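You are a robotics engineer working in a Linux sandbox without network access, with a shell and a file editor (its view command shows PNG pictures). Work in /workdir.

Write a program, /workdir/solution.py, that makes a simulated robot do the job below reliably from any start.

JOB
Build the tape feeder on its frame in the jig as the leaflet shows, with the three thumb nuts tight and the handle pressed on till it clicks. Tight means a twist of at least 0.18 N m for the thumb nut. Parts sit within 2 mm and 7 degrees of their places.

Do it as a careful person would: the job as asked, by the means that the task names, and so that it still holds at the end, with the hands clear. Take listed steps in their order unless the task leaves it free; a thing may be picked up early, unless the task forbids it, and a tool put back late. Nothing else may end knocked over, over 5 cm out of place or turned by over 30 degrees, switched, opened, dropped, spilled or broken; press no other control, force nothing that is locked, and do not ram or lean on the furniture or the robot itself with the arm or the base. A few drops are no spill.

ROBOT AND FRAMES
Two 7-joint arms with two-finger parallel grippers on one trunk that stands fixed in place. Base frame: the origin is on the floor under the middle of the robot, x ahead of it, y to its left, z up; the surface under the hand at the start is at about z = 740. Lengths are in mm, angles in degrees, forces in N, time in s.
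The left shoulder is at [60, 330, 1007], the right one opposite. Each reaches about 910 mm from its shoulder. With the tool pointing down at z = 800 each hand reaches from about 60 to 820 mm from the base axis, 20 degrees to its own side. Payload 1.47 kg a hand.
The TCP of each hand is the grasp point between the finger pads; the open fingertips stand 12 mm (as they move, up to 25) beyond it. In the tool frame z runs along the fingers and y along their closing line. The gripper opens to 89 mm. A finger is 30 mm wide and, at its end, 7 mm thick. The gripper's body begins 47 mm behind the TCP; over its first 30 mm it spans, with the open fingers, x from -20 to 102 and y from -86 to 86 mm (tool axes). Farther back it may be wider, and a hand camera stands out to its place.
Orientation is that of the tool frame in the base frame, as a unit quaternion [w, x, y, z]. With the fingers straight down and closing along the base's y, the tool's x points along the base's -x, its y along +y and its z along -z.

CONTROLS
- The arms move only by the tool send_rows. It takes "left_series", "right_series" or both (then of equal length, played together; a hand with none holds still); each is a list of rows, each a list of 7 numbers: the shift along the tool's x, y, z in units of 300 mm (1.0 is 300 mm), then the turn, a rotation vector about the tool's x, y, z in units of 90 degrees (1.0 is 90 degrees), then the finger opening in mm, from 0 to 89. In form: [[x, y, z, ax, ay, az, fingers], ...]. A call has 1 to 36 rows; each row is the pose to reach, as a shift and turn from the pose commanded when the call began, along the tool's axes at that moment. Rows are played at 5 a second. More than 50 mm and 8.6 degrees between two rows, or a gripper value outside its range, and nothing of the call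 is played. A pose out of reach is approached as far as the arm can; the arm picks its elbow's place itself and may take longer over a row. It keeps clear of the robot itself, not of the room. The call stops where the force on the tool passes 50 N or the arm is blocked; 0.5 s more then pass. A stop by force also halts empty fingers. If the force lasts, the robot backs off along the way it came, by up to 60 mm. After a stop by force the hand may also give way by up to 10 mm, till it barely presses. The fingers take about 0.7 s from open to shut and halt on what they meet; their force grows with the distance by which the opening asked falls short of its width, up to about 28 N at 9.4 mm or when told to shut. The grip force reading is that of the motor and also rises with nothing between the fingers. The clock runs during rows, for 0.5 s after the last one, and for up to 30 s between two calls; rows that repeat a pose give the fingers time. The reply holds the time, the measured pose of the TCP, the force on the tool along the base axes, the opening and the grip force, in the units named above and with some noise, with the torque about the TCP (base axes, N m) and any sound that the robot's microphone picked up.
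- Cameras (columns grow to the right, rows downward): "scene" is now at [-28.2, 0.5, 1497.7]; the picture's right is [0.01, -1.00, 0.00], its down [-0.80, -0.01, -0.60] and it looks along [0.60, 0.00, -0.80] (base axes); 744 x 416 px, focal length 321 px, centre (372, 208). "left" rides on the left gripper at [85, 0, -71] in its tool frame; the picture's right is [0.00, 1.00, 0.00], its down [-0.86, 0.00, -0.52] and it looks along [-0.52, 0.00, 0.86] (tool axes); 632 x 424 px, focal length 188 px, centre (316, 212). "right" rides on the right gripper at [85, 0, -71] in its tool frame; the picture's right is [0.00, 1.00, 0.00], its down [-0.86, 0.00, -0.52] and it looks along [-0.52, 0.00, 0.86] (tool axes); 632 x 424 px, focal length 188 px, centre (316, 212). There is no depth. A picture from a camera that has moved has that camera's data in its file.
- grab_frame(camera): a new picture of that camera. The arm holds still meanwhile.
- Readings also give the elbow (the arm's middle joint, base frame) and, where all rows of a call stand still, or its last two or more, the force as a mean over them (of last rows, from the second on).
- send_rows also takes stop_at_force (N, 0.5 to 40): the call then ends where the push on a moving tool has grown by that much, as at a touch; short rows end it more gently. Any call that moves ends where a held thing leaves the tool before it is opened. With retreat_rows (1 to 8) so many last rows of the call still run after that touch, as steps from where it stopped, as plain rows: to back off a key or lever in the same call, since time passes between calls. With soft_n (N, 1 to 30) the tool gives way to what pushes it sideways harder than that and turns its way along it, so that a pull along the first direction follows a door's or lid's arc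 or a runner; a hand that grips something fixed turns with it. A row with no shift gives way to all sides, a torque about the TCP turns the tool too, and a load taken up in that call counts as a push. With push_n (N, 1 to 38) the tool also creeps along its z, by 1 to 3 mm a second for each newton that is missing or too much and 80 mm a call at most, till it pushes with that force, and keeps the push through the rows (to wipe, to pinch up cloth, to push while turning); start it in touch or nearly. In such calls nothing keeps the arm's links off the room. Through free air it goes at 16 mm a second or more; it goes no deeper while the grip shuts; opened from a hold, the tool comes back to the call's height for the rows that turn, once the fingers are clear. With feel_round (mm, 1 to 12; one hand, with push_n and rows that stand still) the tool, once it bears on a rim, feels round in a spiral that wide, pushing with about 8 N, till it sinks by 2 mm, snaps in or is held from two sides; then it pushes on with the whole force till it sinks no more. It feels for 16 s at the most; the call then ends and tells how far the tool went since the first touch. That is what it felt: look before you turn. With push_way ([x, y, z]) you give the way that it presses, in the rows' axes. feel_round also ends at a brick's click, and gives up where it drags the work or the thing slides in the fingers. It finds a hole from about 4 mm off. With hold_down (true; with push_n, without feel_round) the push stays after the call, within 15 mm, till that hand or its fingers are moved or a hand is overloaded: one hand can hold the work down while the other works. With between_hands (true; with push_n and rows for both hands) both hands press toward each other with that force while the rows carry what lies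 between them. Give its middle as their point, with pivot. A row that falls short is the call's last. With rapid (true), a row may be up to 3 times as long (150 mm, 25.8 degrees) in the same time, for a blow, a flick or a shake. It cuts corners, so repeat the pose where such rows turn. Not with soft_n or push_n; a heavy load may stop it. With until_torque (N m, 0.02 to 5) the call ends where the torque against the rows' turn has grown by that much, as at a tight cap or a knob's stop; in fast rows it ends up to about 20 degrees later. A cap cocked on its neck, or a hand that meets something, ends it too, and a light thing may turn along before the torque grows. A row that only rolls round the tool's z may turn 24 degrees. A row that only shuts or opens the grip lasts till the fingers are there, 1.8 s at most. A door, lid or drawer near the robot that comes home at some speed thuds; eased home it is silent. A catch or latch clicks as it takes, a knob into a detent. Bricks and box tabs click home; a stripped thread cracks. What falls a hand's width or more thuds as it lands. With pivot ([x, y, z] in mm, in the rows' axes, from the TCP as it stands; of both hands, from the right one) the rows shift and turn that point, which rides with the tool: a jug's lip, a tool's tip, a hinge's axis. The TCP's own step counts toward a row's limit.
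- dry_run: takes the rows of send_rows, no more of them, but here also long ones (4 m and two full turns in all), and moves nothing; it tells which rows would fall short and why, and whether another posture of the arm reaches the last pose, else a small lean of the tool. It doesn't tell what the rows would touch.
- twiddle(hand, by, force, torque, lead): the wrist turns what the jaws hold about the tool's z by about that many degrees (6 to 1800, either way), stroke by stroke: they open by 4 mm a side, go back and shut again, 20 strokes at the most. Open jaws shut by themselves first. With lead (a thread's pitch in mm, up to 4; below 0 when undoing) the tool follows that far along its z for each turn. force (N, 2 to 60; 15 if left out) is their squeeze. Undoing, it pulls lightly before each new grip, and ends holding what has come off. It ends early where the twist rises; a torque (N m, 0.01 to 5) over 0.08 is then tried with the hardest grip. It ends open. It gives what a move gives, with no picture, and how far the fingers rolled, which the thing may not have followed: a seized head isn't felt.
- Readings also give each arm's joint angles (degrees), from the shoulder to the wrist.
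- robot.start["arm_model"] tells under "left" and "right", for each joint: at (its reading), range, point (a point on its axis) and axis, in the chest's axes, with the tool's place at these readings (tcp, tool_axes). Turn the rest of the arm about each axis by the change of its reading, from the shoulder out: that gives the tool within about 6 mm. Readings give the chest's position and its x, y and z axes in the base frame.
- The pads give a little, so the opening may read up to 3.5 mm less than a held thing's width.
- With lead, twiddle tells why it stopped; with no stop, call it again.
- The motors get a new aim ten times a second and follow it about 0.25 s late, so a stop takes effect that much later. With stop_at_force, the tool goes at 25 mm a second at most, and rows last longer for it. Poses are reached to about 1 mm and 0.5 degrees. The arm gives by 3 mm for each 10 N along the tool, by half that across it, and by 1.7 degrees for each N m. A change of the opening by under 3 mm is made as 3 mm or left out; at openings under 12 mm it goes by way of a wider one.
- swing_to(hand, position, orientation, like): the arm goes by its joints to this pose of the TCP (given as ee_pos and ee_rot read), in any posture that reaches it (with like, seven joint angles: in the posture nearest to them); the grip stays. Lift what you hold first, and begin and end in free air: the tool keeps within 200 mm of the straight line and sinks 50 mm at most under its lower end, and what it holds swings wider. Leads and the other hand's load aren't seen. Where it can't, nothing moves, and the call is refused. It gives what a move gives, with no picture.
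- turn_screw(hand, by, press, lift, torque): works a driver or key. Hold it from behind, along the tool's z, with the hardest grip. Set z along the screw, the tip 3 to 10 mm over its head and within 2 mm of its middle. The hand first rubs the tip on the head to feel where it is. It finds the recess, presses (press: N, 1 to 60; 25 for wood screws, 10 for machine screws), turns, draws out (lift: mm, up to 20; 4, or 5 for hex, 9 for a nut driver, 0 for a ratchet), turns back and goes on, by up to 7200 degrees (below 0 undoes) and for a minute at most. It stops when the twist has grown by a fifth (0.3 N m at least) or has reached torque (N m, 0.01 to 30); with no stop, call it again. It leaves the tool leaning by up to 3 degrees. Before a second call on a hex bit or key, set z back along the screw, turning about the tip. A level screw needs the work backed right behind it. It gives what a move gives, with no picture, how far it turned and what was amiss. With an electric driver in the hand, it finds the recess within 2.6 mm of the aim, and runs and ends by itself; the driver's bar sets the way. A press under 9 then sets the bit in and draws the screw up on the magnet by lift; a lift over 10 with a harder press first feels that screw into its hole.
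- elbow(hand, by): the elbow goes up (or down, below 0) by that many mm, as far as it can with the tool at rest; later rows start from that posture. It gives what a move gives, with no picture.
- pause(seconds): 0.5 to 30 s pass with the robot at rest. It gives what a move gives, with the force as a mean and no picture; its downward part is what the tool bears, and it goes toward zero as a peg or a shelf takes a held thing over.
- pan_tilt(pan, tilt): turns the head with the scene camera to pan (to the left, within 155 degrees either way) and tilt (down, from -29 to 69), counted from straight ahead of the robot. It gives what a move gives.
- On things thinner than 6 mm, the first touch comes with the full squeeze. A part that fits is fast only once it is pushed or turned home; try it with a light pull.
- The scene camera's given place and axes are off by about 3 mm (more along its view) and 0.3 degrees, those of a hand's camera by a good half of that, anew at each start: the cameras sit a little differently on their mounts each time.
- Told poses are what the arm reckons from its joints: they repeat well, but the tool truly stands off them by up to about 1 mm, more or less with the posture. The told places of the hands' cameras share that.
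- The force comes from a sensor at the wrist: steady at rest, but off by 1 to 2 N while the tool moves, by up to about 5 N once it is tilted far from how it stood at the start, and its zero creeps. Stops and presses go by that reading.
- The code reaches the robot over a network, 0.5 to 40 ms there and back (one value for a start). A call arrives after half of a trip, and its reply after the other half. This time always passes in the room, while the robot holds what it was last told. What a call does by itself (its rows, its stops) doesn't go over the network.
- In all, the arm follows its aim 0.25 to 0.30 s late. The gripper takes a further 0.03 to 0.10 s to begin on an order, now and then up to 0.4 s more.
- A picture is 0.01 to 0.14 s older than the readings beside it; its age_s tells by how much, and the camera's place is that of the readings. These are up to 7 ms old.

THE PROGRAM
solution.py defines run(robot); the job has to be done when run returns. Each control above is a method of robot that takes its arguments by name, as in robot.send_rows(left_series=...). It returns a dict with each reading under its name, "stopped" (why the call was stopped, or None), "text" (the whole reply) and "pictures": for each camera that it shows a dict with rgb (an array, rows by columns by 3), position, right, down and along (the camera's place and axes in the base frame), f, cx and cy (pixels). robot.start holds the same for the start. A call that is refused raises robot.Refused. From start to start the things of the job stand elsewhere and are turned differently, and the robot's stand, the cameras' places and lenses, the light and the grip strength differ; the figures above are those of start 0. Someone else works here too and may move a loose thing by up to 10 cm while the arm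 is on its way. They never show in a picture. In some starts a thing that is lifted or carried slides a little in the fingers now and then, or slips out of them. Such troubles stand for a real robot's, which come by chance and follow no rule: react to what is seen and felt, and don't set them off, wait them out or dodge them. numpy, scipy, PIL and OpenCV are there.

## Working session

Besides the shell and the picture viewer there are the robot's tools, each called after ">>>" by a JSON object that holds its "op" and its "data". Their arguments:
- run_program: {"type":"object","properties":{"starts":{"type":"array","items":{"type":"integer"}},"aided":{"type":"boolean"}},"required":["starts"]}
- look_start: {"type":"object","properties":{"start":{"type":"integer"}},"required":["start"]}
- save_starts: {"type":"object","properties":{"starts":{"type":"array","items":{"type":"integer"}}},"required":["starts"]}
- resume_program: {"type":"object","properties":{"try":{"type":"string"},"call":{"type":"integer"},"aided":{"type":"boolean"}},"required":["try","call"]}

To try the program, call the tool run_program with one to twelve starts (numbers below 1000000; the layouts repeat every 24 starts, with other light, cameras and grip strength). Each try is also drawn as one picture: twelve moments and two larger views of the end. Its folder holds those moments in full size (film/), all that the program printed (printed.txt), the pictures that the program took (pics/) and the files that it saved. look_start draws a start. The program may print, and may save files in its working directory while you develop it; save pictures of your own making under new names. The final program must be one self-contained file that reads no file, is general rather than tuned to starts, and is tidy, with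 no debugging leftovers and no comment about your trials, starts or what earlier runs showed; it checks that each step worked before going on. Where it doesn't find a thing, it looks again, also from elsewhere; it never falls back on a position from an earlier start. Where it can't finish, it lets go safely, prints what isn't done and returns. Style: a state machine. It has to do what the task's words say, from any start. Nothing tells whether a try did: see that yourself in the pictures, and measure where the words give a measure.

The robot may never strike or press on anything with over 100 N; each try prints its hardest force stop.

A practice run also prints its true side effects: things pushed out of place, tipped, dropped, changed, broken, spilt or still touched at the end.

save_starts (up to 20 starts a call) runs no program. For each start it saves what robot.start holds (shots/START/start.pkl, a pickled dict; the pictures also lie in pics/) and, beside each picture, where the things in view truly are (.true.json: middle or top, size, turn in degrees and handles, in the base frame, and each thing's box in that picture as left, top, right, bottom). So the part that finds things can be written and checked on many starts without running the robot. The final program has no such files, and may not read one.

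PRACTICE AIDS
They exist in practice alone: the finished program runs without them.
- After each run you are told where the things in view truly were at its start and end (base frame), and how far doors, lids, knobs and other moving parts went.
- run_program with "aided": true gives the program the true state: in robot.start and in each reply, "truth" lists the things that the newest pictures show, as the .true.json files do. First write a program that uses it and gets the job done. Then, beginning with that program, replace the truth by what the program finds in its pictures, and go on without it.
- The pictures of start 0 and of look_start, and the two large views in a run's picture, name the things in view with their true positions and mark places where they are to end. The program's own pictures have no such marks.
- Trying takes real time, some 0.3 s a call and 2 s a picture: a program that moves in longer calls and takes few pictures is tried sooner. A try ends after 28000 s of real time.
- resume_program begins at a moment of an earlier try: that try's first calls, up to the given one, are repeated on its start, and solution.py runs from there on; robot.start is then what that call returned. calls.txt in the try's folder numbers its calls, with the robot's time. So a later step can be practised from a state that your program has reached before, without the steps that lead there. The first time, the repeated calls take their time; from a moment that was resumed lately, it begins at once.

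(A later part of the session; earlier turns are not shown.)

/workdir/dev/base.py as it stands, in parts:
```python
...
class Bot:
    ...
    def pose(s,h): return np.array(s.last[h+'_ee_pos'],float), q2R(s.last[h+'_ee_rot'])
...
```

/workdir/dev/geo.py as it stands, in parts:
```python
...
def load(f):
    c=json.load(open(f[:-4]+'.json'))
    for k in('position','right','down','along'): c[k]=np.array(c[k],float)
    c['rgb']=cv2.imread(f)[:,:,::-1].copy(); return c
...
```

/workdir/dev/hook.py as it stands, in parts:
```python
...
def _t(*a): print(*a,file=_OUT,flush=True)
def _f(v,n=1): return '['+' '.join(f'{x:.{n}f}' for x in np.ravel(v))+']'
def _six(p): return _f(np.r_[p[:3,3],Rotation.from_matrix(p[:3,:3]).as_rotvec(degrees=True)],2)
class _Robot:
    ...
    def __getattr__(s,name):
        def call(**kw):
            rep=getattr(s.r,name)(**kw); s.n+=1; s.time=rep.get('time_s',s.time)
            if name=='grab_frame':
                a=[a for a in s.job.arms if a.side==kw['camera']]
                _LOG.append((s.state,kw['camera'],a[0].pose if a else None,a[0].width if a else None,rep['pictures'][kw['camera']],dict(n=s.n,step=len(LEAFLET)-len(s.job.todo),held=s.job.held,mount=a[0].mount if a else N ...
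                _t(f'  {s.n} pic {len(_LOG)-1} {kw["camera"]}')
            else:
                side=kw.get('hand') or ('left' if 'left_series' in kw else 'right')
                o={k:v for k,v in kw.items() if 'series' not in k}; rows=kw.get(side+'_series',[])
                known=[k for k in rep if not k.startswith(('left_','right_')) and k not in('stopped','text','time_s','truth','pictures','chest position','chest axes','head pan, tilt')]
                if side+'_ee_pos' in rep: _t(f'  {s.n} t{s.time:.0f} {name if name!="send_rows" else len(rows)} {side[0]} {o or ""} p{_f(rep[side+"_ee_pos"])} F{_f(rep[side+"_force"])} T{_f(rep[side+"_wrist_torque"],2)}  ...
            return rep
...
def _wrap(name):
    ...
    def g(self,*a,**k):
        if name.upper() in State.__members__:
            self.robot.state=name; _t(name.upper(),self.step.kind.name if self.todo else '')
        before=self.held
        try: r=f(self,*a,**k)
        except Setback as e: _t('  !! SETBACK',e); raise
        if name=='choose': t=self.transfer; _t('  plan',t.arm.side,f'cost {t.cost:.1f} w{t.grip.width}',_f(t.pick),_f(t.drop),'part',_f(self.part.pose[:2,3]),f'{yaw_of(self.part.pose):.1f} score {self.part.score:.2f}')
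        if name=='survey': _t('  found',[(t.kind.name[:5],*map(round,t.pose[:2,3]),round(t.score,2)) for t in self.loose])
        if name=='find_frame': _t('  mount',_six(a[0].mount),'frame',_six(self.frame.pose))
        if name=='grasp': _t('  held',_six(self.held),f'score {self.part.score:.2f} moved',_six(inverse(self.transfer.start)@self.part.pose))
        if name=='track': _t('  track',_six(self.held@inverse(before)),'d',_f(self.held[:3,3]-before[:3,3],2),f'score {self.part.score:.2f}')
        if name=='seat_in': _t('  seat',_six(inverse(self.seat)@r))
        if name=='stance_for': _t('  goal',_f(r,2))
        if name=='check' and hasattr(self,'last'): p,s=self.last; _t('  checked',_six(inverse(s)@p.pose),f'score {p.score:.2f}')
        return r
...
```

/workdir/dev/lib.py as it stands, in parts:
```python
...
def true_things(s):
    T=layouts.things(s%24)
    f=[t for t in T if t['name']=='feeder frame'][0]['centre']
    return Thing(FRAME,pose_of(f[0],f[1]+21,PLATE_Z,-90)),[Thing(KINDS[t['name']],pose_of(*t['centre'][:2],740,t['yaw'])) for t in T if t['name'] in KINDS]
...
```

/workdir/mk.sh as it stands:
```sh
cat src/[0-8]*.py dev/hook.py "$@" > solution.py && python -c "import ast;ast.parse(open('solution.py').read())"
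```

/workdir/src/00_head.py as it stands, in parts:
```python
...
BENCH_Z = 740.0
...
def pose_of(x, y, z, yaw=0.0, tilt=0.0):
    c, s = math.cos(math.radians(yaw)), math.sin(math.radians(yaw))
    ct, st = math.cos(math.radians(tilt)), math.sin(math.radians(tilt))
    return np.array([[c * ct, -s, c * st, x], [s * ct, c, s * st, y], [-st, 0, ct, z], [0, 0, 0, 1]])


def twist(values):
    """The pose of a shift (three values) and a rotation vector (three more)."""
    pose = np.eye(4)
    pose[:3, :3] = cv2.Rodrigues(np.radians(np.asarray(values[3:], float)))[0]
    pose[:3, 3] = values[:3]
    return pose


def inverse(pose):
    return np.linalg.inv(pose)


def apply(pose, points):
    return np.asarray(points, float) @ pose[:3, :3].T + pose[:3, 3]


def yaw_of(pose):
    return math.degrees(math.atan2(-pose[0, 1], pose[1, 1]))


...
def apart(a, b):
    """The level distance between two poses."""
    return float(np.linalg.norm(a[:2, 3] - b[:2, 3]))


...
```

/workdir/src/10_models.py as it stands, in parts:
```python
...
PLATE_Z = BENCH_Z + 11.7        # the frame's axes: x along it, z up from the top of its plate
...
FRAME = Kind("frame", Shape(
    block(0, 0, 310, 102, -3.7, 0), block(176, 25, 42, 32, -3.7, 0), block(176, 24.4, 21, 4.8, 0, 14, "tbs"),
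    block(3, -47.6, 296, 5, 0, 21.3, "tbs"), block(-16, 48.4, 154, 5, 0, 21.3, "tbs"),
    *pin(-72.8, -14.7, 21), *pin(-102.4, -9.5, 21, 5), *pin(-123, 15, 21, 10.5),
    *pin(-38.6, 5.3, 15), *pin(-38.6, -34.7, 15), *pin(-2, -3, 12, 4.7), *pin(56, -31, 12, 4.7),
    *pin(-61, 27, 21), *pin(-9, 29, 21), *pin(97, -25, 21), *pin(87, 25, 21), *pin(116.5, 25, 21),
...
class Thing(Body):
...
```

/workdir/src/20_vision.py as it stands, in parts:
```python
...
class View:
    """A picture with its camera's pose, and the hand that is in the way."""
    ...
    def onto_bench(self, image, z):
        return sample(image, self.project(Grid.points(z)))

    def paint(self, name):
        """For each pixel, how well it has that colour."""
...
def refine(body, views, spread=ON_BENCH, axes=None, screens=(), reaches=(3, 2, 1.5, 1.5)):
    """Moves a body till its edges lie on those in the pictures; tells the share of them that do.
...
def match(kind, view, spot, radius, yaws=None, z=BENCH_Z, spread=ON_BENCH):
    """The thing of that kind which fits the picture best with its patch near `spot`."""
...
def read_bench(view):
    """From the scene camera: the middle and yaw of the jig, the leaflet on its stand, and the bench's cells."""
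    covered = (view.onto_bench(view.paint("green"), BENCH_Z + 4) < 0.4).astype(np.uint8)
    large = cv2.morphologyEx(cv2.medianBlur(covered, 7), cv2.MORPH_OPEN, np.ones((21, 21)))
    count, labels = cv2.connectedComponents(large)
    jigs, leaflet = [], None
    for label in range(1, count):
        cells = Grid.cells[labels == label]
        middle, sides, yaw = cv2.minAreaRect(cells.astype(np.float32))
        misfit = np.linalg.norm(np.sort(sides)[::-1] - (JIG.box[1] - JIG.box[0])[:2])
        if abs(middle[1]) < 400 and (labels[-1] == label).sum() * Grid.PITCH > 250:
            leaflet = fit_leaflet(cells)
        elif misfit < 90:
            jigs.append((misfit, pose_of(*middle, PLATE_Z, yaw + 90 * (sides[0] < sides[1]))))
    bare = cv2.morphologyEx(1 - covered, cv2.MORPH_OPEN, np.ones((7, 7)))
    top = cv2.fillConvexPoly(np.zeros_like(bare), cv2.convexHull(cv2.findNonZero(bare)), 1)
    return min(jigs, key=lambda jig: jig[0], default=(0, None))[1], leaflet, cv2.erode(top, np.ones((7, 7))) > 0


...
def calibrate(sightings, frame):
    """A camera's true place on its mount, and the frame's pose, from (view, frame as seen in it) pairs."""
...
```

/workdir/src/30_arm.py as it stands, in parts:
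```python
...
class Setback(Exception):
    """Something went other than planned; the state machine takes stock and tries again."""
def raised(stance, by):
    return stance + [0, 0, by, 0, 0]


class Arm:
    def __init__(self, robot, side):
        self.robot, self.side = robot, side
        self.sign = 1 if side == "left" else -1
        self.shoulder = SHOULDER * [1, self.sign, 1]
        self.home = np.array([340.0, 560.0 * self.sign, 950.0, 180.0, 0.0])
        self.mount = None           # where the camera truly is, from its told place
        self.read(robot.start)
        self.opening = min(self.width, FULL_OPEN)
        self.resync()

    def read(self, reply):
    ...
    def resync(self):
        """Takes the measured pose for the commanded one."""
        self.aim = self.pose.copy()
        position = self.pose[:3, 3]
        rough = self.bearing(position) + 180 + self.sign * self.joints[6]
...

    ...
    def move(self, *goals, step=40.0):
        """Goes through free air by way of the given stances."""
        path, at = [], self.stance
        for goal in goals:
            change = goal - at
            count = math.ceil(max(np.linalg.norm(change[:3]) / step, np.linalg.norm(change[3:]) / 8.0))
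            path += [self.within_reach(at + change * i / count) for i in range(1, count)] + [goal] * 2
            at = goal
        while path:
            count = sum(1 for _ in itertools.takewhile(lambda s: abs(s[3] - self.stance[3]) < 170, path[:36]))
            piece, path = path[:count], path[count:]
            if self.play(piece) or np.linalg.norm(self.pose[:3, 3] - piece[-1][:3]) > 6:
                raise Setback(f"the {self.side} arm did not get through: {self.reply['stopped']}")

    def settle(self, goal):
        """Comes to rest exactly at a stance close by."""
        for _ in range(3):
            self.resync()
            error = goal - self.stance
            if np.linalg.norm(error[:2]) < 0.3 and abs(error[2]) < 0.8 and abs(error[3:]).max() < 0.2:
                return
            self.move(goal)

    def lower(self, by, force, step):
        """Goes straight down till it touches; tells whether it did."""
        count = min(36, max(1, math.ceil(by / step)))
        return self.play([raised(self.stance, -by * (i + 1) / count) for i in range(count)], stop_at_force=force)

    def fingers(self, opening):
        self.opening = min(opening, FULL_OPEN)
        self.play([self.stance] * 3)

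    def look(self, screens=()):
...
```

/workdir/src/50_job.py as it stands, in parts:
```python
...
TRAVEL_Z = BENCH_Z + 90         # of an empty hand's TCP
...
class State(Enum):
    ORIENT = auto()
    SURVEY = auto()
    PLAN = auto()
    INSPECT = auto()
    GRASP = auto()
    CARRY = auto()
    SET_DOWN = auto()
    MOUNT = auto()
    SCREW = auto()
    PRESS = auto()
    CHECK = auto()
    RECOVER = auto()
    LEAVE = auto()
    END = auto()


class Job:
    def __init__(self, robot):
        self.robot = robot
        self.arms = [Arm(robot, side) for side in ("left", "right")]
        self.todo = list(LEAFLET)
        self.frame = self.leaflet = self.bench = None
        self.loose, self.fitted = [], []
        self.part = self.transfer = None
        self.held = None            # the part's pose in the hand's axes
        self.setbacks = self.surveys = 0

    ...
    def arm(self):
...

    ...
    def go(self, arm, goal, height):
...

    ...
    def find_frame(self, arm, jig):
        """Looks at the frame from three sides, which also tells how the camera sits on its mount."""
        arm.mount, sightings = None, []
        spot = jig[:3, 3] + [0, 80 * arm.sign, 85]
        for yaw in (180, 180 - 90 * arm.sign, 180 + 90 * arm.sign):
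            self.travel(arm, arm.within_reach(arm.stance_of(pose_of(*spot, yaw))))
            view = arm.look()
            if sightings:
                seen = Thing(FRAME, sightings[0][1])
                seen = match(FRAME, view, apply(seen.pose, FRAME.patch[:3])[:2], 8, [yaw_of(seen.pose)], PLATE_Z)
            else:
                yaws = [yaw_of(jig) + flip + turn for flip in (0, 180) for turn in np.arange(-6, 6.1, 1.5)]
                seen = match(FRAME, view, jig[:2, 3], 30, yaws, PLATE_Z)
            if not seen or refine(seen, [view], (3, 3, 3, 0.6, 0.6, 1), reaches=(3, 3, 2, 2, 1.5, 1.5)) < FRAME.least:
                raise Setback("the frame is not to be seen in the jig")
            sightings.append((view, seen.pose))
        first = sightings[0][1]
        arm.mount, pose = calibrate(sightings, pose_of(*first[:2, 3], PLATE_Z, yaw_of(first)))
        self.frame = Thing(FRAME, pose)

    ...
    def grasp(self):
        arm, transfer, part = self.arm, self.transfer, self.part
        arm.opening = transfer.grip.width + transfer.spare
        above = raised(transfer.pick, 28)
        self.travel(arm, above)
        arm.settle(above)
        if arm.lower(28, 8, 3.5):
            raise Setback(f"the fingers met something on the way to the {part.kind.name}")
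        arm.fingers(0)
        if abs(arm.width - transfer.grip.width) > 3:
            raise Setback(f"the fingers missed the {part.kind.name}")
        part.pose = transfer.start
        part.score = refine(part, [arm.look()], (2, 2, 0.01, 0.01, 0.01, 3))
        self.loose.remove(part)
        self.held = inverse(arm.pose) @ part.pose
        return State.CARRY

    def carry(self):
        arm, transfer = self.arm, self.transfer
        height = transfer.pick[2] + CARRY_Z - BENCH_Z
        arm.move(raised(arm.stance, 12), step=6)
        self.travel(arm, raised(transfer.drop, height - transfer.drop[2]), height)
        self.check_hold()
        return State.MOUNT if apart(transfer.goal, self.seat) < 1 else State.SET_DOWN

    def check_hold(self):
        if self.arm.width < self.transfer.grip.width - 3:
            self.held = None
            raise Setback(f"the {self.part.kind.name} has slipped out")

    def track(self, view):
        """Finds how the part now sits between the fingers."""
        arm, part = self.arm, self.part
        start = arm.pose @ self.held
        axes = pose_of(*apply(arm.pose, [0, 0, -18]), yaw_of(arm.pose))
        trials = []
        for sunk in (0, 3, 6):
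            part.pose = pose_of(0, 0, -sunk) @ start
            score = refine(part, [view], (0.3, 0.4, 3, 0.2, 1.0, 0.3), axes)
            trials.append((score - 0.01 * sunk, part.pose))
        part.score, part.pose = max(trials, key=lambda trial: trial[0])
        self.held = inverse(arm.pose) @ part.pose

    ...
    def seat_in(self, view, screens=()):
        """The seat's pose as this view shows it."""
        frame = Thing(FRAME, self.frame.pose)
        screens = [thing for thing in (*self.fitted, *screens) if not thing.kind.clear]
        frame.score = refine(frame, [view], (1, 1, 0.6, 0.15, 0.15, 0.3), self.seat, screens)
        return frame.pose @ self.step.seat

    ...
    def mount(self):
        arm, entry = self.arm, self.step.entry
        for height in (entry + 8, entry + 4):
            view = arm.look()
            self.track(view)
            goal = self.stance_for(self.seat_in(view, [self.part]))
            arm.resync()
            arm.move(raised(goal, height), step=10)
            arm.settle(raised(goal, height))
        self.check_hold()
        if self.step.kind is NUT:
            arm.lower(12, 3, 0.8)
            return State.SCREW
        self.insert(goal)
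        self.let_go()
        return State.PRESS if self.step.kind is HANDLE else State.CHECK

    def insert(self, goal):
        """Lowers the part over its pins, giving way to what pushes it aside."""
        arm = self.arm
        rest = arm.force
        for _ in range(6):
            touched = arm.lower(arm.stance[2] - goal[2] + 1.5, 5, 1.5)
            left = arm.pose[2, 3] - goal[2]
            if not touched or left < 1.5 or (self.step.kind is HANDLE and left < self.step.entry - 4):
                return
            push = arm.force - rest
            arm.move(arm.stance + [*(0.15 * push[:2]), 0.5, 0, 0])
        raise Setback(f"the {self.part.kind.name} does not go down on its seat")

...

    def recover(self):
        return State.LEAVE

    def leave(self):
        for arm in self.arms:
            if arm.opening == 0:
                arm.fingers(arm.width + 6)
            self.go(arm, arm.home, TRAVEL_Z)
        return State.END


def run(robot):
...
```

```bash
cd /workdir; python - <<'E'
s=open('src/30_arm.py').read()
a=s.index('    def settle'); b=s.index('    def lower')
s=s[:a]+s[b:]
s=s.replace('''{self.reply['stopped']}")
''','''{self.reply['stopped']}")
            # Rows count from the commanded pose, which the scattered readings tell best on average.
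            self.aim = self.aim @ twist(0.35 * twist_of(inverse(self.aim) @ self.pose))
''')
open('src/30_arm.py','w').write(s)
s=open('src/00_head.py').read()
s=s.replace('''def inverse(pose):''','''def twist_of(pose):
    return np.r_[pose[:3, 3], Rotation.from_matrix(pose[:3, :3]).as_rotvec(degrees=True)]


def inverse(pose):''')
open('src/00_head.py','w').write(s)
s=open('src/50_job.py').read()
s=s.replace("        arm.settle(above)\n","")
s=s.replace('''            arm.resync()
            arm.move(raised(goal, height), step=10)
            arm.settle(raised(goal, height))
''','''            arm.move(raised(goal, height), step=10)
''')
s=s.replace("left < 1.5","left < 3")
s=s.replace("        self.held = inverse(arm.pose) @ part.pose\n        return State.CARRY","        self.held = self.gripped = inverse(arm.pose) @ part.pose\n        return State.CARRY")
s=s.replace("start = arm.pose @ self.held\n","start = arm.pose @ self.gripped\n").replace("(0, 3, 6):","(0, 3, 6, 9):").replace("(0.3, 0.4, 3, 0.2, 1.0, 0.3)","(0.3, 0.4, 3, 0.2, 1.5 if part.kind.period else 0.3, 0.3)")
s=s.replace("        self.held = None            # the part's pose in the hand's axes","        self.held = self.gripped = None         # the part's pose in the hand's axes: now, and at first")
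open('src/50_job.py','w').write(s)
s=open('dev/hook.py').read()
s=s.replace("not k.startswith(('left_','right_'))","not k.startswith(('left_','right_','left j','right j'))").replace("round(t.score,2)","round(float(t.score),2)")
s=s.replace("(rep['stopped'] or '')[:260]","('TOUCH' if 'changed by as much' in (rep['stopped'] or '') else (rep['stopped'] or '')[:260])")
s=s.replace("_t('  track',_six(self.held@inverse(before)),'d',_f(self.held[:3,3]-before[:3,3],2),","_t('  track',_f(self.held[:3,3]-self.gripped[:3,3],1),_f(twist_of(self.held@inverse(self.gripped))[3:],1),")
s=s.replace("                if side+'_ee_pos' in rep:","                if name=='twiddle' or 'feel_round' in kw or 'push_n' in kw: _t('   TEXT',[l[:400] for l in rep['text'].split('\\n') if not l.startswith(('left_','right_','chest','head','time','left j','right j'))])\n                if side+'_ee_pos' in rep:")
open('dev/hook.py','w').write(s)
E
cat > dev/tr.py <<'E'
"""compact trace: tr.py run [from-part] [to-part]"""
import sys,re
L=open(f'/workdir/runs/{sys.argv[1]}/trace.txt').read().split('\n'); on=len(sys.argv)<3; out=''; state=''
for l in L:
    if len(sys.argv)>2 and l.startswith('PLAN '+sys.argv[2]): on=True
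    if len(sys.argv)>3 and l.startswith('PLAN '+sys.argv[3]): break
    if not on: continue
    if re.match('[A-Z_]+ ',l):
        state=l.split()[0]
        if state in('PLAN','RECOVER','SURVEY','SET_DOWN','SCREW','PRESS'): out+='\n'+l+':'
        continue
    l=l.strip()
    m=re.match(r'(\d+) t\d+ (\S+) (\w) (\{.*?\})? ?p\[(.*?)\] (F\[.*?\]) (T\[.*?\]) (w\S+) j7 (\S+) ?(.*)',l)
    if m:
        if m[10].strip() or (m[4] and state!='GRASP') or state in('SCREW','PRESS'): out+=f" |#{m[1]} z{m[5].split()[2]} {m[6]} {m[10].strip()}"+(f" {m[7]} {m[8]} j{m[9]}" if state=='SCREW' else '')
    elif l.startswith('plan'):
        if state!='PLAN': w=l.split(); out+=f" {w[1]} {w[4]} tilt{w[9][:-1]} s{w[-1]}"
    elif l.startswith('held'): out+=' grip s'+l.split('score ')[1].split()[0]+' mv'+str([float(x) for x in l.split('moved [')[1][:-1].split()][:2])
    elif l.startswith('track'): out+=' tr'+l[6:].replace(' score ','s')
    elif l.startswith('seat'): out+=' st['+' '.join(l[6:-1].split()[i] for i in(0,1,2,5))+']'
    elif l.startswith('goal'): g=l[6:-1].split()[2]
    elif ' pic ' in l: pass
    else: out+=' '+l
    if state=='MOUNT' and m and m[4]: out+=f'(goal {g})'
print(out)
E
sh mk.sh
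```

```text
(no output)
```

>>> {"op": "run_program", "data": {"starts": [28,24]}}

```text
start 28: the program ran to its end; ended at 115 s after 72 calls; force stops 0; side effects: none; picture: runs/012_start28/film.png
truly, at the start (base frame, mm): white gear middle [625.0, 248.0, 751.0], turned -149.0 degrees; yellow gear middle [397.0, 415.0, 747.0], turned 165.0 degrees; sprocket wheel middle [535.0, 219.0, 745.0], turned -177.0 degrees; stepper drive middle [743.0, 162.0, 751.0], turned -49.0 degrees; feeder control card middle [398.0, 279.0, 746.0], turned -5.0 degrees; guide roller middle [593.0, 404.0, 750.0], turned 13.0 degrees; guide roller middle [690.0, 406.0, 750.0], turned -27.0 degrees; peel wheel middle [635.0, -321.0, 749.0], turned 128.0 degrees; pinch wheel middle [756.0, -315.0, 749.0], turned -99.0 degrees; latch lever middle [709.0, -487.0, 749.0], turned 52.0 degrees; feeder side cover middle [761.0, -70.0, 748.0], turned -83.0 degrees; thumb nut middle [414.0, -12.0, 747.0], turned 159.0 degrees; thumb nut middle [415.0, -247.0, 747.0], turned -163.0 degrees; thumb nut middle [547.0, -306.0, 747.0], turned -159.0 degrees; feeder handle middle [631.0, -397.0, 753.0], turned -177.0 degrees; feeder frame middle [576.0, -2.0, 766.0], turned -90.0 degrees
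truly, at the end (base frame, mm): white gear middle [561.0, 92.0, 763.0], turned -162.0 degrees; yellow gear middle [397.0, 415.0, 747.0], turned 165.0 degrees; sprocket wheel middle [535.0, 219.0, 745.0], turned -177.0 degrees; stepper drive middle [743.0, 162.0, 751.0], turned -49.0 degrees; feeder control card middle [398.0, 279.0, 746.0], turned -5.0 degrees; guide roller middle [593.0, 404.0, 750.0], turned 13.0 degrees; peel wheel middle [635.0, -321.0, 749.0], turned 128.0 degrees; pinch wheel middle [756.0, -315.0, 749.0], turned -99.0 degrees; latch lever middle [709.0, -487.0, 749.0], turned 52.0 degrees; feeder side cover middle [761.0, -70.0, 748.0], turned -83.0 degrees; thumb nut middle [414.0, -12.0, 747.0], turned 159.0 degrees; thumb nut middle [415.0, -247.0, 747.0], turned -163.0 degrees; thumb nut middle [547.0, -306.0, 747.0], turned -159.0 degrees; feeder handle middle [631.0, -397.0, 753.0], turned -177.0 degrees
MOUNT: the white gear does not go down on its seat
not done: white gear, yellow gear, sprocket wheel, stepper drive, control card, guide roller, guide roller, latch lever, pinch wheel, peel wheel, side cover, thumb nut, thumb nut, thumb nut, handle

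start 24: the program ran to its end; ended at 364 s after 238 calls; force stops 0; side effects: none; picture: runs/012_start24/film.png
truly, at the start (base frame, mm): white gear middle [741.0, 450.0, 751.0], turned 120.0 degrees; yellow gear middle [586.0, 223.0, 747.0], turned -114.0 degrees; sprocket wheel middle [726.0, 193.0, 745.0], turned -100.0 degrees; stepper drive middle [640.0, 503.0, 751.0], turned 125.0 degrees; feeder control card middle [345.0, 104.0, 746.0], turned -87.0 degrees; guide roller middle [654.0, 237.0, 750.0], turned 93.0 degrees; guide roller middle [511.0, 222.0, 750.0], turned -21.0 degrees; peel wheel middle [743.0, -240.0, 749.0], turned 21.0 degrees; pinch wheel middle [611.0, -372.0, 749.0], turned -141.0 degrees; latch lever middle [550.0, -467.0, 749.0], turned 146.0 degrees; feeder side cover middle [703.0, -25.0, 748.0], turned -87.0 degrees; thumb nut middle [430.0, -189.0, 747.0], turned 51.0 degrees; thumb nut middle [390.0, -50.0, 747.0], turned -39.0 degrees; thumb nut middle [573.0, -278.0, 747.0], turned -10.0 degrees; feeder handle middle [563.0, -230.0, 753.0], turned -4.0 degrees; feeder frame middle [576.0, -2.0, 766.0], turned -90.0 degrees
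truly, at the end (base frame, mm): white gear middle [561.0, 92.0, 762.0], turned 120.0 degrees; yellow gear middle [566.0, 121.0, 764.0], turned -134.0 degrees; sprocket wheel middle [591.0, 142.0, 768.0], turned -100.0 degrees; stepper drive middle [561.0, 65.0, 763.0], turned -91.0 degrees; feeder control card middle [559.0, -8.0, 763.0], turned -91.0 degrees; guide roller middle [605.0, 28.0, 762.0], turned 92.0 degrees; guide roller middle [603.0, 80.0, 762.0], turned -15.0 degrees; peel wheel middle [601.0, -68.0, 761.0], turned 46.0 degrees; pinch wheel middle [601.0, -98.0, 761.0], turned -134.0 degrees; latch lever middle [551.0, -115.0, 761.0], turned -90.0 degrees; feeder side cover middle [748.0, -71.0, 748.0], turned -88.0 degrees; thumb nut middle [430.0, -189.0, 747.0], turned 51.0 degrees; thumb nut middle [390.0, -50.0, 747.0], turned -39.0 degrees; thumb nut middle [573.0, -278.0, 747.0], turned -10.0 degrees; feeder handle middle [563.0, -230.0, 753.0], turned -4.0 degrees
white gear fitted
yellow gear fitted
sprocket wheel fitted
stepper drive fitted
control card fitted
guide roller fitted
guide roller fitted
latch lever fitted
pinch wheel fitted
peel wheel fitted
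GRASP: the fingers missed the side cover
not done: side cover, thumb nut, thumb nut, thumb nut, handle
```

```bash
cd /workdir; python dev/tr.py 012_start28 step | cut -c1-1800
```

```text
(no output)
```

```bash
cd /workdir; python dev/tr.py 012_start28 white | cut -c1-1800;  python dev/tr.py 012_start24 white | cut -c1-900; tail -22 runs/012_start24/trace.txt | cut -c1-170
```

```text
PLAN white gear: left w14.7 tilt-0.0 s0.75 grip s0.82 mv[0.36, 0.16] tr[-0.3 -0.0 0.2] [-0.0 0.1 -0.0]s0.82 st[-0.51 -0.40 -0.20 -0.04] tr[-0.3 0.1 0.0] [-0.0 0.1 -0.0]s0.86 st[-0.42 -0.40 -0.44 0.01] |#59 z799.6 F[0.4 0.2 0.4] stopped in row 6 (left hand): the held thing left the tool; the commanded pose is now the measured one {'stopped in row 6 (left hand)': 'the held thing left the tool; the commanded pose is now the measured one'}(goal 783.54) |#61 z797.1 F[-0.1 0.2 0.8] TOUCH {'stopped in row 5 (left hand)': "the force on the tool changed by as much as was asked; the commanded pose now lies on the row's line, as far along as the tool got"}(goal 783.54) |#63 z797.1 F[0.4 0.1 1.0] TOUCH {'stopped in row 4 (left hand)': "the force on the tool changed by as much as was asked; the commanded pose now lies on the row's line, as far along as the tool got"}(goal 783.54) |#65 z797.1 F[0.0 0.1 0.9] TOUCH {'stopped in row 4 (left hand)': "the force on the tool changed by as much as was asked; the commanded pose now lies on the row's line, as far along as the tool got"}(goal 783.54) |#67 z797.1 F[0.2 0.0 0.8] TOUCH {'stopped in row 4 (left hand)': "the force on the tool changed by as much as was asked; the commanded pose now lies on the row's line, as far along as the tool got"}(goal 783.54) |#69 z797.1 F[0.2 0.1 0.4] TOUCH {'stopped in row 4 (left hand)': "the force on the tool changed by as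 much as was asked; the commanded pose now lies on the row's line, as far along as the tool got"}(goal 783.54) !! SETBACK the white gear does not go down on its seat
RECOVER white gear: 

PLAN white gear: left w14.7 tilt-0.0 s0.79 grip s0.79 mv[0.64, -0.28] tr[-0.4 -0.2 0.8] [0.0 0.0 -0.0]s0.85 st[0.49 0.95 -0.12 -0.32] tr[-0.4 -0.1 1.0] [0.0 0.1 -0.0]s0.85 st[0.22 1.05 0.25 -0.27] |#59 z785.2 F[0.5 0.1 0.1] TOUCH {'stopped in row 18 (left hand)': "the force on the tool changed by as much as was asked; the commanded pose now lies on the row's line, as far along as the tool got"}(goal 783.93) st[0.11 0.99 -0.02 -0.23] checked [-0.00 0.36 1.21 -0.61 0.17 -0.19] score 0.89
PLAN yellow gear: left w14.7 tilt-0.0 s0.80 grip s0.86 mv[0.37, -0.2] tr[-0.3 0.4 0.2] [-0.0 -0.1 -0.0]s0.81 st[0.70 0.57 0.29 -0.20] tr[-0.1 0.3 -0.0] [-0.0 -0.0 -0.0]s0.83 st[0.88 0.65 0.44 -0.20] |#77 z788.6 F[-0.2 0.0 1.9] (goal 788.68) st[0.90 0.63 0.38 -0.22] checked [0.09 0.29 0.63 -1.24 0.98 0.10] score 0.90
PLAN sprocket wheel: left w46.7 tilt-0.0 s0.92 grip s0.93 mv[0.29, 0.27] tr[-0.4 -0.2 0.7] [0.0 -0.3 -0.0]s0.97 st[0.27 1.17 0.20 -0.32] tr[-0.5 -0.0 0.8] [-0.0 -0.4 -0.0]s0.97 st[0.35 1.10 0.25 -0.31] |#95 z788.4 F[0.4 0.0 -0.2] TOUCH {'stopped in row 11 (left hand)': "the force on the tool changed by as much as was asked; the commanded pose now lies on the row's line, as far along as the tool got"}(goal 787.01) st[0.39 1.25 0.23 -0.30] checked [0.34 0.22 1.55 -0.97 0.32 0.00] score 0.97
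PLAN stepper drive: left w27.5 tilt-0.0 s0.93 grip s0.87 mv[-0.16, -0.18] tr[0.3 -0.0 -0.8] [0.0 -0.2 -0.1]s0.85 st[0.04 -0.11 -0.23 -0.23] tr[0.1 0.2 -1.0] [0.0 0.5 0.0]s0.86 st[0.16 0.05 0.11 -0.20] |#113 z799.6 F[0.2 -0.5 -0.9] TOUCH {'stopped in row 7 (left hand)': "the force on the tool changed by as much as was asked; the commanded pose now lies on the row's line, as far along as the tool got"}(goal 787.73) |#115 z787.2 F[0.3 -0.9 0.3] (goal 787.73) st[-0.40 -0.16 -0.24 -0.25] checked [0.09 0.03 -0.64 -0.22 -0.03 -0.82] score 0.95
PLAN control card: right w14.0 tilt0.0 s0.93 grip s0.85 mv[-0.44, -0.07] tr[0.8 -0.2 -0.4] [-0.0 0.6 0.1]s0.92 st[-0.09 0.04 -1.06 -0.06] tr[0.3 -0.2 -0.4] [-0.0 -0.3 -0.1]s0.87 st[-0.17 -0.06 -0.83 -0.11] |#134 z785.7 F[-0.2 0.4 0.7] TOUCH {'stopped in row 9 (right hand)': "the force on the tool changed by as much as was asked; the commanded pose now lies on the row's line, as far along as the tool got"}(goal 784.46) st[0.16 -0.10 -1.12 -0.09] checked [0.10 0.09 0.72 -1.10 -0.10 -0.46] score 0.95
PLAN guide roller: left w14.1 tilt-0.0 s0.98 grip s0.93 mv[-0.04, 0.36] tr[0.1 -0.6 -0.4] [-0.0 -0.1 -0.0]s0.90 st[0.67 1.10 0.58 -0.28] tr[0.1 -0.6 -0.3] [-0.0 -0.0 -0.0]s0.96 st[0.82 1.04 0.41 -0.34] |#153 z781.5 F[-0.3 0.6 1.9] (goal 781.69) st[0.73 1.46 0.62 -0.37] checked [0.01 -0.04 -0.83 0.11 0.16 -0.04] score 0.96
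PLAN guide roller: left w14.1 tilt-0.0 s1.00 grip s0.97 mv[-0.31, 0.52] tr[0.1 -0.0 -0.5] [-0.0 0.0 -0.0]s0.98 st[0.72 1.01 0.53 -0.30] tr[0.1 -0.0 -0.4] [-0.0 -0.0 -0.0]s0.99 st[0.69 0.77 0.30 -0.29] |#171 z781.0 F[-0.1 0.5 2.6] (goal 781.49) st[0.86 0.89 0.54 -0.34] checked [0.05 -0.09 -0.59 -0.38 0.08 -0.07] score 0.94
PLAN latch lever: right w12.0 tilt0.0 s0.90 grip s0.85 mv[0.03, 0.13] tr[-0.1 0.4 -0.9] [0.1 0.3 -0.1]s0.78 st[0.15 -0.15 -0.84 -0.14] tr[-0.0 0.4 -0.7] [0.0 0.4 0.2]s0.77 st[0.16 -0.21 -0.88 -0.13] |#190 z781.2 F[-2.0 -1.7 4.1] (goal 780.33) st[-0.09 -0.46 -0.79 -0.23] checked [-0.06 0.51 1.04 -0.45 -0.62 0.12] score 0.86
PLAN pinch wheel: right w22.1 tilt0.0 s0.88 grip s0.78 mv[0.22, 0.26] tr[0.1 -0.0 -0.1] [-0.0 0.0 0.0]s0.68 st[0.57 -0.50 -1.02 -0.09] tr[0.2 0.1 -0.3] [-0.0 0.1 0.0]s0.64 st[0.48 -0.36 -1.25 -0.04] |#208 z780.9 F[0.1 -0.5 0.5] TOUCH {'stopped in row 18 (right hand)': "the force on the tool changed by as much as was asked; the commanded pose now lies on the row's line, as far along as the tool got"}(goal 779.75) st[0.75 -0.49 -0.92 -0.09] checked [0.27 0.01 0.09 -0.53 -0.21 -0.18] score 0.94
PLAN peel wheel: right w36.0 tilt0.0 s0.96 grip s0.86 mv[0.06, -0.65] tr[0.2 -0.1 -0.9] [0.0 0.1 -0.0]s0.93 st[0.36 0.17 0.02 -0.09] tr[0.1 0.1 -0.9] [0.0 0.1 -0.0]s0.94 st[0.49 -0.01 -0.18 -0.08] |#226 z779.3 F[-0.6 -1.1 1.5] (goal 780.71) st[0.07 0.15 -0.48 -0.13] checked [0.11 0.02 -0.87 0.16 0.10 0.00] score 0.94
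PLAN side cover: right w14.1 tilt-0.0 s0.57 !! SETBACK the fingers missed the side cover
RECOVER side cover: 
  228 t346 4 r  p[599.8 -66.7 803.0] F[-0.2 -0.5 0.2] T[0.08 -0.03 0.01] w42.5 j7 -57.5  
CHECK peel wheel
  229 t347 2 r  p[599.8 -67.1 829.3] F[-0.2 -0.6 0.2] T[0.11 -0.03 -0.01] w42.5 j7 -56.9  
  230 t348 3 r  p[600.0 -66.7 829.2] F[0.1 -0.8 0.2] T[0.13 0.02 0.00] w88.7 j7 -56.6  
  231 pic 68 right
  seat [0.07 0.15 -0.48 0.09 0.21 -0.13]
  checked [0.11 0.02 -0.87 0.16 0.10 0.00] score 0.94
PLAN side cover
  plan right cost 1.8 w14.1 [701.7 -25.0 770.2 272.9 -0.0] [574.7 19.7 803.6 270.3 -0.0] part [701.7 -25.0] -87.1 score 0.55
INSPECT side cover
  232 t351 8 r  p[702.2 -25.5 831.3] F[-0.1 -0.8 -0.1] T[0.11 -0.01 0.00] w88.7 j7 -70.5  
  233 pic 69 right
  plan right cost 2.0 w14.1 [703.3 -24.6 770.2 272.9 -0.0] [574.7 19.7 803.6 270.3 -0.0] part [703.3 -24.6] -87.1 score 0.57
GRASP side cover
  234 t354 4 r  p[703.3 -24.6 798.7] F[0.3 -0.5 0.7] T[0.08 0.04 0.00] w23.6 j7 -70.6  
  235 t356 8 r {'stop_at_force': 8} p[703.7 -24.0 770.8] F[0.1 -0.7 0.1] T[0.10 0.00 0.00] w23.6 j7 -70.6  
  236 t357 3 r  p[703.6 -24.1 769.6] F[0.1 -0.8 0.2] T[0.12 0.01 0.01] w0.0 j7 -70.6  
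  !! SETBACK the fingers missed the side cover
RECOVER side cover
LEAVE side cover
  237 t359 3 r  p[703.6 -24.1 769.7] F[0.1 -0.7 0.2] T[0.11 0.01 0.01] w5.9 j7 -70.6  
  238 t364 23 r  p[340.9 -560.5 949.3] F[0.1 -0.4 0.4] T[0.07 0.01 0.01] w5.9 j7 -22.7  
```

```bash
cd /workdir; grep -A3 "^  5[89] t" runs/012_start28/trace.txt | cut -c1-140 | head -8; python - <<'E'
s=open('src/30_arm.py').read()
s=s.replace("        self.read(robot.start)\n","        self.frame = None           # where the frame is, as this arm reckons\n        self.read(robot.start)\n")
open('src/30_arm.py','w').write(s)
s=open('src/50_job.py').read()
s=s.replace('''        arm.mount, pose = calibrate(sightings, pose_of(*first[:2, 3], PLATE_Z, yaw_of(first)))
        self.frame = Thing(FRAME, pose)''','''        arm.mount, arm.frame = calibrate(sightings, pose_of(*first[:2, 3], PLATE_Z, yaw_of(first)))
        self.frame = Thing(FRAME, arm.frame)''')
s=s.replace("frame = Thing(FRAME, self.frame.pose)","frame = Thing(FRAME, self.arm.frame)")
s=s.replace('''        arm.fingers(0)
        if abs(arm.width''','''        if refine(Thing(part.kind, part.pose), [arm.look()], (1.5, 1.5, 0.01, 0.01, 0.01, 2)) < 0.8 * part.kind.least:
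            raise Setback(f"the {part.kind.name} is not between the fingers")
        arm.fingers(0)
        if abs(arm.width''')
s=s.replace('''            left = arm.pose[2, 3] - goal[2]
''','''            self.check_hold()
            left = arm.pose[2, 3] - goal[2]
''')
s=s.replace('''        if self.arm.width < self.transfer.grip.width - 3:
''','''        if self.arm.width < self.transfer.grip.width - 3 or "left the tool" in str(self.arm.reply["stopped"]):
''')
s=s.replace('''    def recover(self):
        return State.LEAVE
''','''    def recover(self):
        if self.held is not None:
            return State.LEAVE
        if self.transfer:
            arm = self.arm
            arm.fingers(self.transfer.grip.width + self.transfer.grip.spare)
            self.go(arm, raised(arm.stance, 60), TRAVEL_Z)
            if apart(arm.pose, self.seat) < 40:
                return State.CHECK
        return State.PLAN
''')
open('src/50_job.py','w').write(s)
s=open('dev/hook.py').read()
s=s.replace("'left j','right j'))","'left j','right j','stopped'))",1)
open('dev/hook.py','w').write(s)
E
cat > dev/skip.py <<'E'
def PREPARE(job):
    import os
    orient=job.orient
    def o():
        r=orient()
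        for st in job.todo[:SKIP]: job.fitted.append(Thing(st.kind,job.frame.pose@st.seat))
        del job.todo[:SKIP]
        return r
    job.orient=o
E
echo "SKIP=10" > /tmp/k.py; sh mk.sh dev/skip.py /tmp/k.py; tail -3 runs/012_start24/calls.txt | cut -c1-200
```

```text
  58 t96 2 l  p[560.9 91.9 808.6] F[0.0 0.2 0.3] T[-0.04 0.00 0.02] w14.7 j7 6.4  
  59 t97 18 l {'stop_at_force': 5} p[561.1 92.3 799.6] F[0.4 0.2 0.4] T[-0.02 0.07 0.01] w0.0 j7 6.7 stopped in row 6 (left hand): the held 
  60 t98 2 l  p[561.1 92.3 799.9] F[0.2 0.2 0.3] T[-0.02 0.05 0.01] w0.0 j7 6.7  
  61 t100 13 l {'stop_at_force': 5} p[560.9 91.9 797.1] F[-0.1 0.2 0.8] T[-0.02 0.02 0.02] w0.0 j7 6.2 TOUCH {'stopped in row 5 (left hand)'
  62 t101 2 l  p[561.0 91.8 797.1] F[0.3 0.1 0.4] T[-0.02 0.06 0.02] w0.0 j7 6.7  
236 357.4 s send_rows
237 358.7 s send_rows
238 363.9 s send_rows
```

>>> {"op": "resume_program", "data": {"try": "012_start24", "call": 238}}

```text
start 24: the program crashed; ended at 397 s after 33 calls; force stops 0; side effects: none; picture: runs/013_start24/film.png
truly, at the start (base frame, mm): white gear middle [741.0, 450.0, 751.0], turned 120.0 degrees; yellow gear middle [586.0, 223.0, 747.0], turned -114.0 degrees; sprocket wheel middle [726.0, 193.0, 745.0], turned -100.0 degrees; stepper drive middle [640.0, 503.0, 751.0], turned 125.0 degrees; feeder control card middle [345.0, 104.0, 746.0], turned -87.0 degrees; guide roller middle [654.0, 237.0, 750.0], turned 93.0 degrees; guide roller middle [511.0, 222.0, 750.0], turned -21.0 degrees; peel wheel middle [743.0, -240.0, 749.0], turned 21.0 degrees; pinch wheel middle [611.0, -372.0, 749.0], turned -141.0 degrees; latch lever middle [550.0, -467.0, 749.0], turned 146.0 degrees; feeder side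 cover middle [703.0, -25.0, 748.0], turned -87.0 degrees; thumb nut middle [430.0, -189.0, 747.0], turned 51.0 degrees; thumb nut middle [390.0, -50.0, 747.0], turned -39.0 degrees; thumb nut middle [573.0, -278.0, 747.0], turned -10.0 degrees; feeder handle middle [563.0, -230.0, 753.0], turned -4.0 degrees; feeder frame middle [576.0, -2.0, 766.0], turned -90.0 degrees
truly, at the end (base frame, mm): white gear middle [561.0, 92.0, 762.0], turned 120.0 degrees; yellow gear middle [566.0, 121.0, 764.0], turned -134.0 degrees; sprocket wheel middle [591.0, 142.0, 768.0], turned -100.0 degrees; stepper drive middle [561.0, 65.0, 763.0], turned -91.0 degrees; feeder control card middle [559.0, -8.0, 763.0], turned -91.0 degrees; guide roller middle [605.0, 28.0, 762.0], turned 92.0 degrees; guide roller middle [603.0, 80.0, 762.0], turned -15.0 degrees; peel wheel middle [601.0, -68.0, 761.0], turned 46.0 degrees; pinch wheel middle [601.0, -98.0, 761.0], turned -134.0 degrees; feeder side cover middle [748.0, -71.0, 748.0], turned -88.0 degrees; thumb nut middle [430.0, -189.0, 747.0], turned 51.0 degrees; thumb nut middle [390.0, -50.0, 747.0], turned -39.0 degrees; feeder frame middle [576.0, -2.0, 766.0], turned -90.0 degrees
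ORIENT: the jig is not to be seen
Traceback (most recent call last):
  File "solution.py", line 1207, in run
    job.run()
    ~~~~~~~^^
  File "solution.py", line 834, in run
    state = getattr(self, state.name.lower())()
  File "solution.py", line 1190, in g
    try: r=f(self,*a,**k)
           ~^^^^^^^^^^^^^
  File "solution.py", line 951, in survey
    self.search(views)
    ~~~~~~~~~~~^^^^^^^
  File "solution.py", line 869, in search
    for body in self.obstacles():
                ~~~~~~~~~~~~~~^^
  File "solution.py", line 864, in obstacles
    return [self.frame, Body(JIG, self.frame.pose), *self.screens, *things]
                                  ^^^^^^^^^^^^^^^
AttributeError: 'NoneType' object has no attribute 'pose'
```

```bash
cd /workdir; wc -l src/*.py; python - <<'E'
s=open('src/20_vision.py').read()
a=s.index('    covered = (view.onto_bench'); b=s.index('    count, labels = cv2.connectedComponents(large)')
s=s[:a]+'''    green = (view.onto_bench(view.paint("green"), BENCH_Z + 4) > 0.4).astype(np.uint8)
    _, labels, sizes, _ = cv2.connectedComponentsWithStats(cv2.medianBlur(green, 3))
    bare = (labels == np.argmax(np.r_[0, sizes[1:, cv2.CC_STAT_AREA]])).astype(np.uint8)
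    large = cv2.morphologyEx(cv2.medianBlur(1 - bare, 7), cv2.MORPH_OPEN, np.ones((21, 21)))
'''+s[b:]
s=s.replace("    bare = cv2.morphologyEx(1 - covered, cv2.MORPH_OPEN, np.ones((7, 7)))\n","")
open('src/20_vision.py','w').write(s)
s=open('src/50_job.py').read()
s=s.replace('''    def recover(self):
''','''    def recover(self):
        if any(arm.frame is None for arm in self.arms):
            return State.ORIENT
''')
open('src/50_job.py','w').write(s)
E
cat > dev/t4.py <<'E'
from lib import *
for r in ('010_start24','010_start25','010_start27','010_start32','013_start24'):
    L=pickle.load(open(f'runs/{r}/log.pkl','rb')); v=View(L[0][4]); j,l,b=read_bench(v); F,T=true_things(int(r[-2:]))
    print(r,apply(inverse(F.pose),j[:3,3]),yaw_of(j),l.pose[:3,3],yaw_of(l.pose),b.mean())
E
python dev/t4.py; sh mk.sh dev/skip.py /tmp/k.py
```

```text
  177 src/00_head.py
  142 src/10_models.py
  249 src/20_vision.py
  120 src/30_arm.py
   96 src/40_plan.py
  374 src/50_job.py
 1158 total
010_start24 [19.  14.5  0. ] 90.0 [864.49 -51.   740.  ] 0.016188712475748615 1.0
010_start25 [15.5  8.   0. ] 90.0 [903.52 -48.   740.  ] 0.1403752254221098 0.9304003839978814
010_start27 [18.  7.  0.] 90.0 [834.15   0.   740.  ] 6.23151435613944 0.9444113411788073
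010_start32 [13. 19.  0.] 90.0 [821.51 -85.5  740.  ] 6.2153633309183025 1.0
013_start24 [20.5  5.5  0. ] 90.0 [864.49 -51.   740.  ] -0.016188712475963925 1.0
```

>>> {"op": "resume_program", "data": {"try": "012_start24", "call": 238}}

```text
start 24: the program ran to its end; ended at 1021 s after 153 calls; force stops 0; side effects: none; picture: runs/014_start24/film.png
truly, at the start (base frame, mm): white gear middle [741.0, 450.0, 751.0], turned 120.0 degrees; yellow gear middle [586.0, 223.0, 747.0], turned -114.0 degrees; sprocket wheel middle [726.0, 193.0, 745.0], turned -100.0 degrees; stepper drive middle [640.0, 503.0, 751.0], turned 125.0 degrees; feeder control card middle [345.0, 104.0, 746.0], turned -87.0 degrees; guide roller middle [654.0, 237.0, 750.0], turned 93.0 degrees; guide roller middle [511.0, 222.0, 750.0], turned -21.0 degrees; peel wheel middle [743.0, -240.0, 749.0], turned 21.0 degrees; pinch wheel middle [611.0, -372.0, 749.0], turned -141.0 degrees; latch lever middle [550.0, -467.0, 749.0], turned 146.0 degrees; feeder side cover middle [703.0, -25.0, 748.0], turned -87.0 degrees; thumb nut middle [430.0, -189.0, 747.0], turned 51.0 degrees; thumb nut middle [390.0, -50.0, 747.0], turned -39.0 degrees; thumb nut middle [573.0, -278.0, 747.0], turned -10.0 degrees; feeder handle middle [563.0, -230.0, 753.0], turned -4.0 degrees; feeder frame middle [576.0, -2.0, 766.0], turned -90.0 degrees
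truly, at the end (base frame, mm): white gear middle [562.0, 92.0, 762.0], turned 120.0 degrees; yellow gear middle [567.0, 122.0, 764.0], turned -134.0 degrees; sprocket wheel middle [591.0, 143.0, 768.0], turned -100.0 degrees; stepper drive middle [562.0, 65.0, 763.0], turned -90.0 degrees; feeder control card middle [559.0, -8.0, 763.0], turned -90.0 degrees; guide roller middle [605.0, 29.0, 762.0], turned 91.0 degrees; guide roller middle [603.0, 81.0, 762.0], turned -15.0 degrees; peel wheel middle [601.0, -68.0, 760.0], turned 47.0 degrees; pinch wheel middle [601.0, -97.0, 761.0], turned -134.0 degrees; latch lever middle [551.0, -114.0, 761.0], turned -90.0 degrees; feeder side cover middle [576.0, 20.0, 782.0], turned -90.0 degrees; thumb nut middle [608.0, -20.0, 785.0], turned 176.0 degrees; thumb nut middle [545.0, 160.0, 784.0], turned -55.0 degrees; thumb nut middle [577.0, -124.0, 784.0], turned -15.0 degrees; feeder handle middle [601.0, -157.0, 765.0], turned 89.0 degrees
side cover fitted
thumb nut fitted
thumb nut fitted
thumb nut fitted
PRESS: the right arm did not get through: None
handle fitted
done
```

```bash
cd /workdir; python dev/tr.py 014_start24 side | cut -c1-2600
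```

```text
PLAN side cover: right w60.0 tilt20.0 s0.56 grip s0.44 mv[1.0, 0.64] tr[-0.1 -0.5 0.0] [0.1 -0.3 0.2]s0.50 st[-0.85 -0.23 -0.51 0.14] tr[1.0 -0.5 -0.5] [0.1 0.4 -0.3]s0.61 st[-0.90 -0.20 -0.98 0.14] |#59 z804.3 F[0.0 -2.0 -0.7] TOUCH(goal 803.35) st[-1.13 -0.39 -0.26 0.16] checked [-0.76 0.34 -0.34 -1.22 0.05 0.20] score 0.74
PLAN thumb nut: left w25.6 tilt-0.0 s0.93 grip s0.88 mv[0.01, 1.26] tr[-0.0 0.3 0.3] [0.0 0.0 0.0]s0.92 st[-0.68 2.34 1.31 -0.95] tr[-0.0 0.1 0.5] [0.0 0.0 0.0]s0.93 st[-1.07 2.36 0.56 -0.49] |#79 z811.0 F[-0.4 -1.3 -0.2] TOUCH(goal 805.58)
SCREW thumb nut: TEXT ['fingers rolled: 1080.0', 'strokes: 7'] |#80 z809.2 F[-0.2 -0.1 -0.3] {'fingers rolled': 1080.0, 'strokes': 7} T[0.00 -0.02 0.01] w38.4 j-134.4 TEXT ['fingers rolled: 920.0', 'strokes: 6'] |#81 z807.7 F[-0.1 -0.1 -0.1] {'fingers rolled': 920.0, 'strokes': 6} T[0.02 -0.01 0.01] w38.4 j-154.0 TEXT ['fingers rolled: 133.0', 'strokes: 3', 'stopped: the twist at the wrist rose to the torque asked for'] |#82 z807.6 F[-0.2 0.1 0.1] the twist at the wrist rose to the torque asked for {'fingers rolled': 133.0, 'strokes': 3} T[-0.02 -0.03 0.02] w38.8 j-89.7 |#83 z831.8 F[-0.1 0.0 -0.1]  T[0.00 -0.02 0.01] w38.8 j-90.5 st[-0.65 1.31 0.11 -0.68] checked [0.95 0.54 -1.32 -0.50 1.55 0.22] score 0.62
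PLAN thumb nut: right w25.6 tilt-0.0 s0.92 grip s0.88 mv[-0.08, 0.04] tr[0.4 -0.0 -0.9] [-0.0 0.0 0.0]s0.91 st[-0.68 -0.22 -1.10 0.10] tr[0.4 -0.2 -0.5] [0.0 0.1 0.0]s0.90 st[-0.86 -0.25 -0.76 0.14] |#101 z810.3 F[0.2 -0.1 0.0] TOUCH(goal 805.15)
SCREW thumb nut: TEXT ['fingers rolled: 1010.0', 'strokes: 7'] |#102 z804.9 F[1.4 -0.8 -0.6] {'fingers rolled': 1010.0, 'strokes': 7} T[0.11 0.04 0.01] w38.4 j151.7 TEXT ['fingers rolled: 644.0', 'strokes: 5', 'stopped: the grip shut on nothing'] |#103 z815.9 F[0.2 0.0 -0.4] the grip shut on nothing {'fingers rolled': 644.0, 'strokes': 5} T[0.00 0.01 0.02] w0.0 j33.9 |#104 z839.8 F[0.2 -0.3 -0.6]  T[0.05 0.01 0.00] w0.0 j33.4 st[-0.57 0.30 -1.09 0.14] checked [-0.01 -0.12 0.89 0.18 0.12 0.11] score 0.93
PLAN thumb nut: right w25.6 tilt0.0 s0.91 grip s0.87 mv[0.19, -0.23] tr[0.4 -0.2 -0.3] [-0.0 0.1 0.0]s0.91 st[-0.71 0.46 0.01 0.23] tr[0.4 -0.1 0.0] [-0.0 0.1 0.0]s0.90 st[-0.81 0.26 0.06 0.23] |#121 z810.8 F[0.4 0.0 0.0] TOUCH(goal 805.71)
SCREW thumb nut: TEXT ['fingers rolled: 1030.0', 'strokes: 7'] |#122 z808.0 F[0.3 -0.3 -0.4] {'fingers rolled': 1030.0, 'strokes': 7} T[0.04 0.03 0.01] w38.8 j164.8 TEXT ['fingers rolled: 900.0', 'strokes: 6'] |#123 z804.1 F[0.3 -0.2 -0.1] {'fingers rolled': 900.0, 'strokes': 6} T[0.03 0.03 0.01] w38.8 j165.9 TEXT ['fingers rolled: 232.0', 'strokes: 4', 'stopped: the twist at the wrist rose to the torque asked for'] |#124 z803.2 F[0.7 -0.1 -0.1] the twist at the wrist rose to the torque asked for {'fingers rolled': 232.0, 'strokes': 4} T[0.01 0.09 0.01] w38.4 j-1.6 |#125 z827.7 F[0.6 -0.4 -0.2]  T[0.06 0.06 0.00] w38.4 j-2.7 st[-0.72 -0.44 0.05 -0.13] checked [0.23 0.12 -0.34 0.21 0.37 0.03] score 0.94
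PLAN handle: right w22.1 tilt0.0 s1.00 grip s0.90 mv[-0.52, 0.0] tr[-0.2 -0.5 -0.5] [0.0 0.9 -0.1]s0.95 st[-0.46 -0.36 0.15 -0.06] tr[-0.2 -0.2 -0.6] [0.0 0.9 -0.0]s0.97 st[-0.49 -0.40 0.15 -0.07] |#142 z786.0 F[1.4 -0.8 1.3] TOUCH(goal 785.07)
PRESS handle: |#145 z810.2 F[0.8 -0.4 -0.1]  |#146 z802.0 F[-7.4 -7.7 24.0] {'heard': 'snap'} |#147 z812.1 F[0.9 -0.5 -0.1]  !! SETBACK the right arm did not get through: None
RECOVER handle: st[-0.46 0.59 0.80 0.13] checked [-0.11 0.20 -0.09 -0.66 -0.55 -0.39] score 0.91
PLAN : 
```

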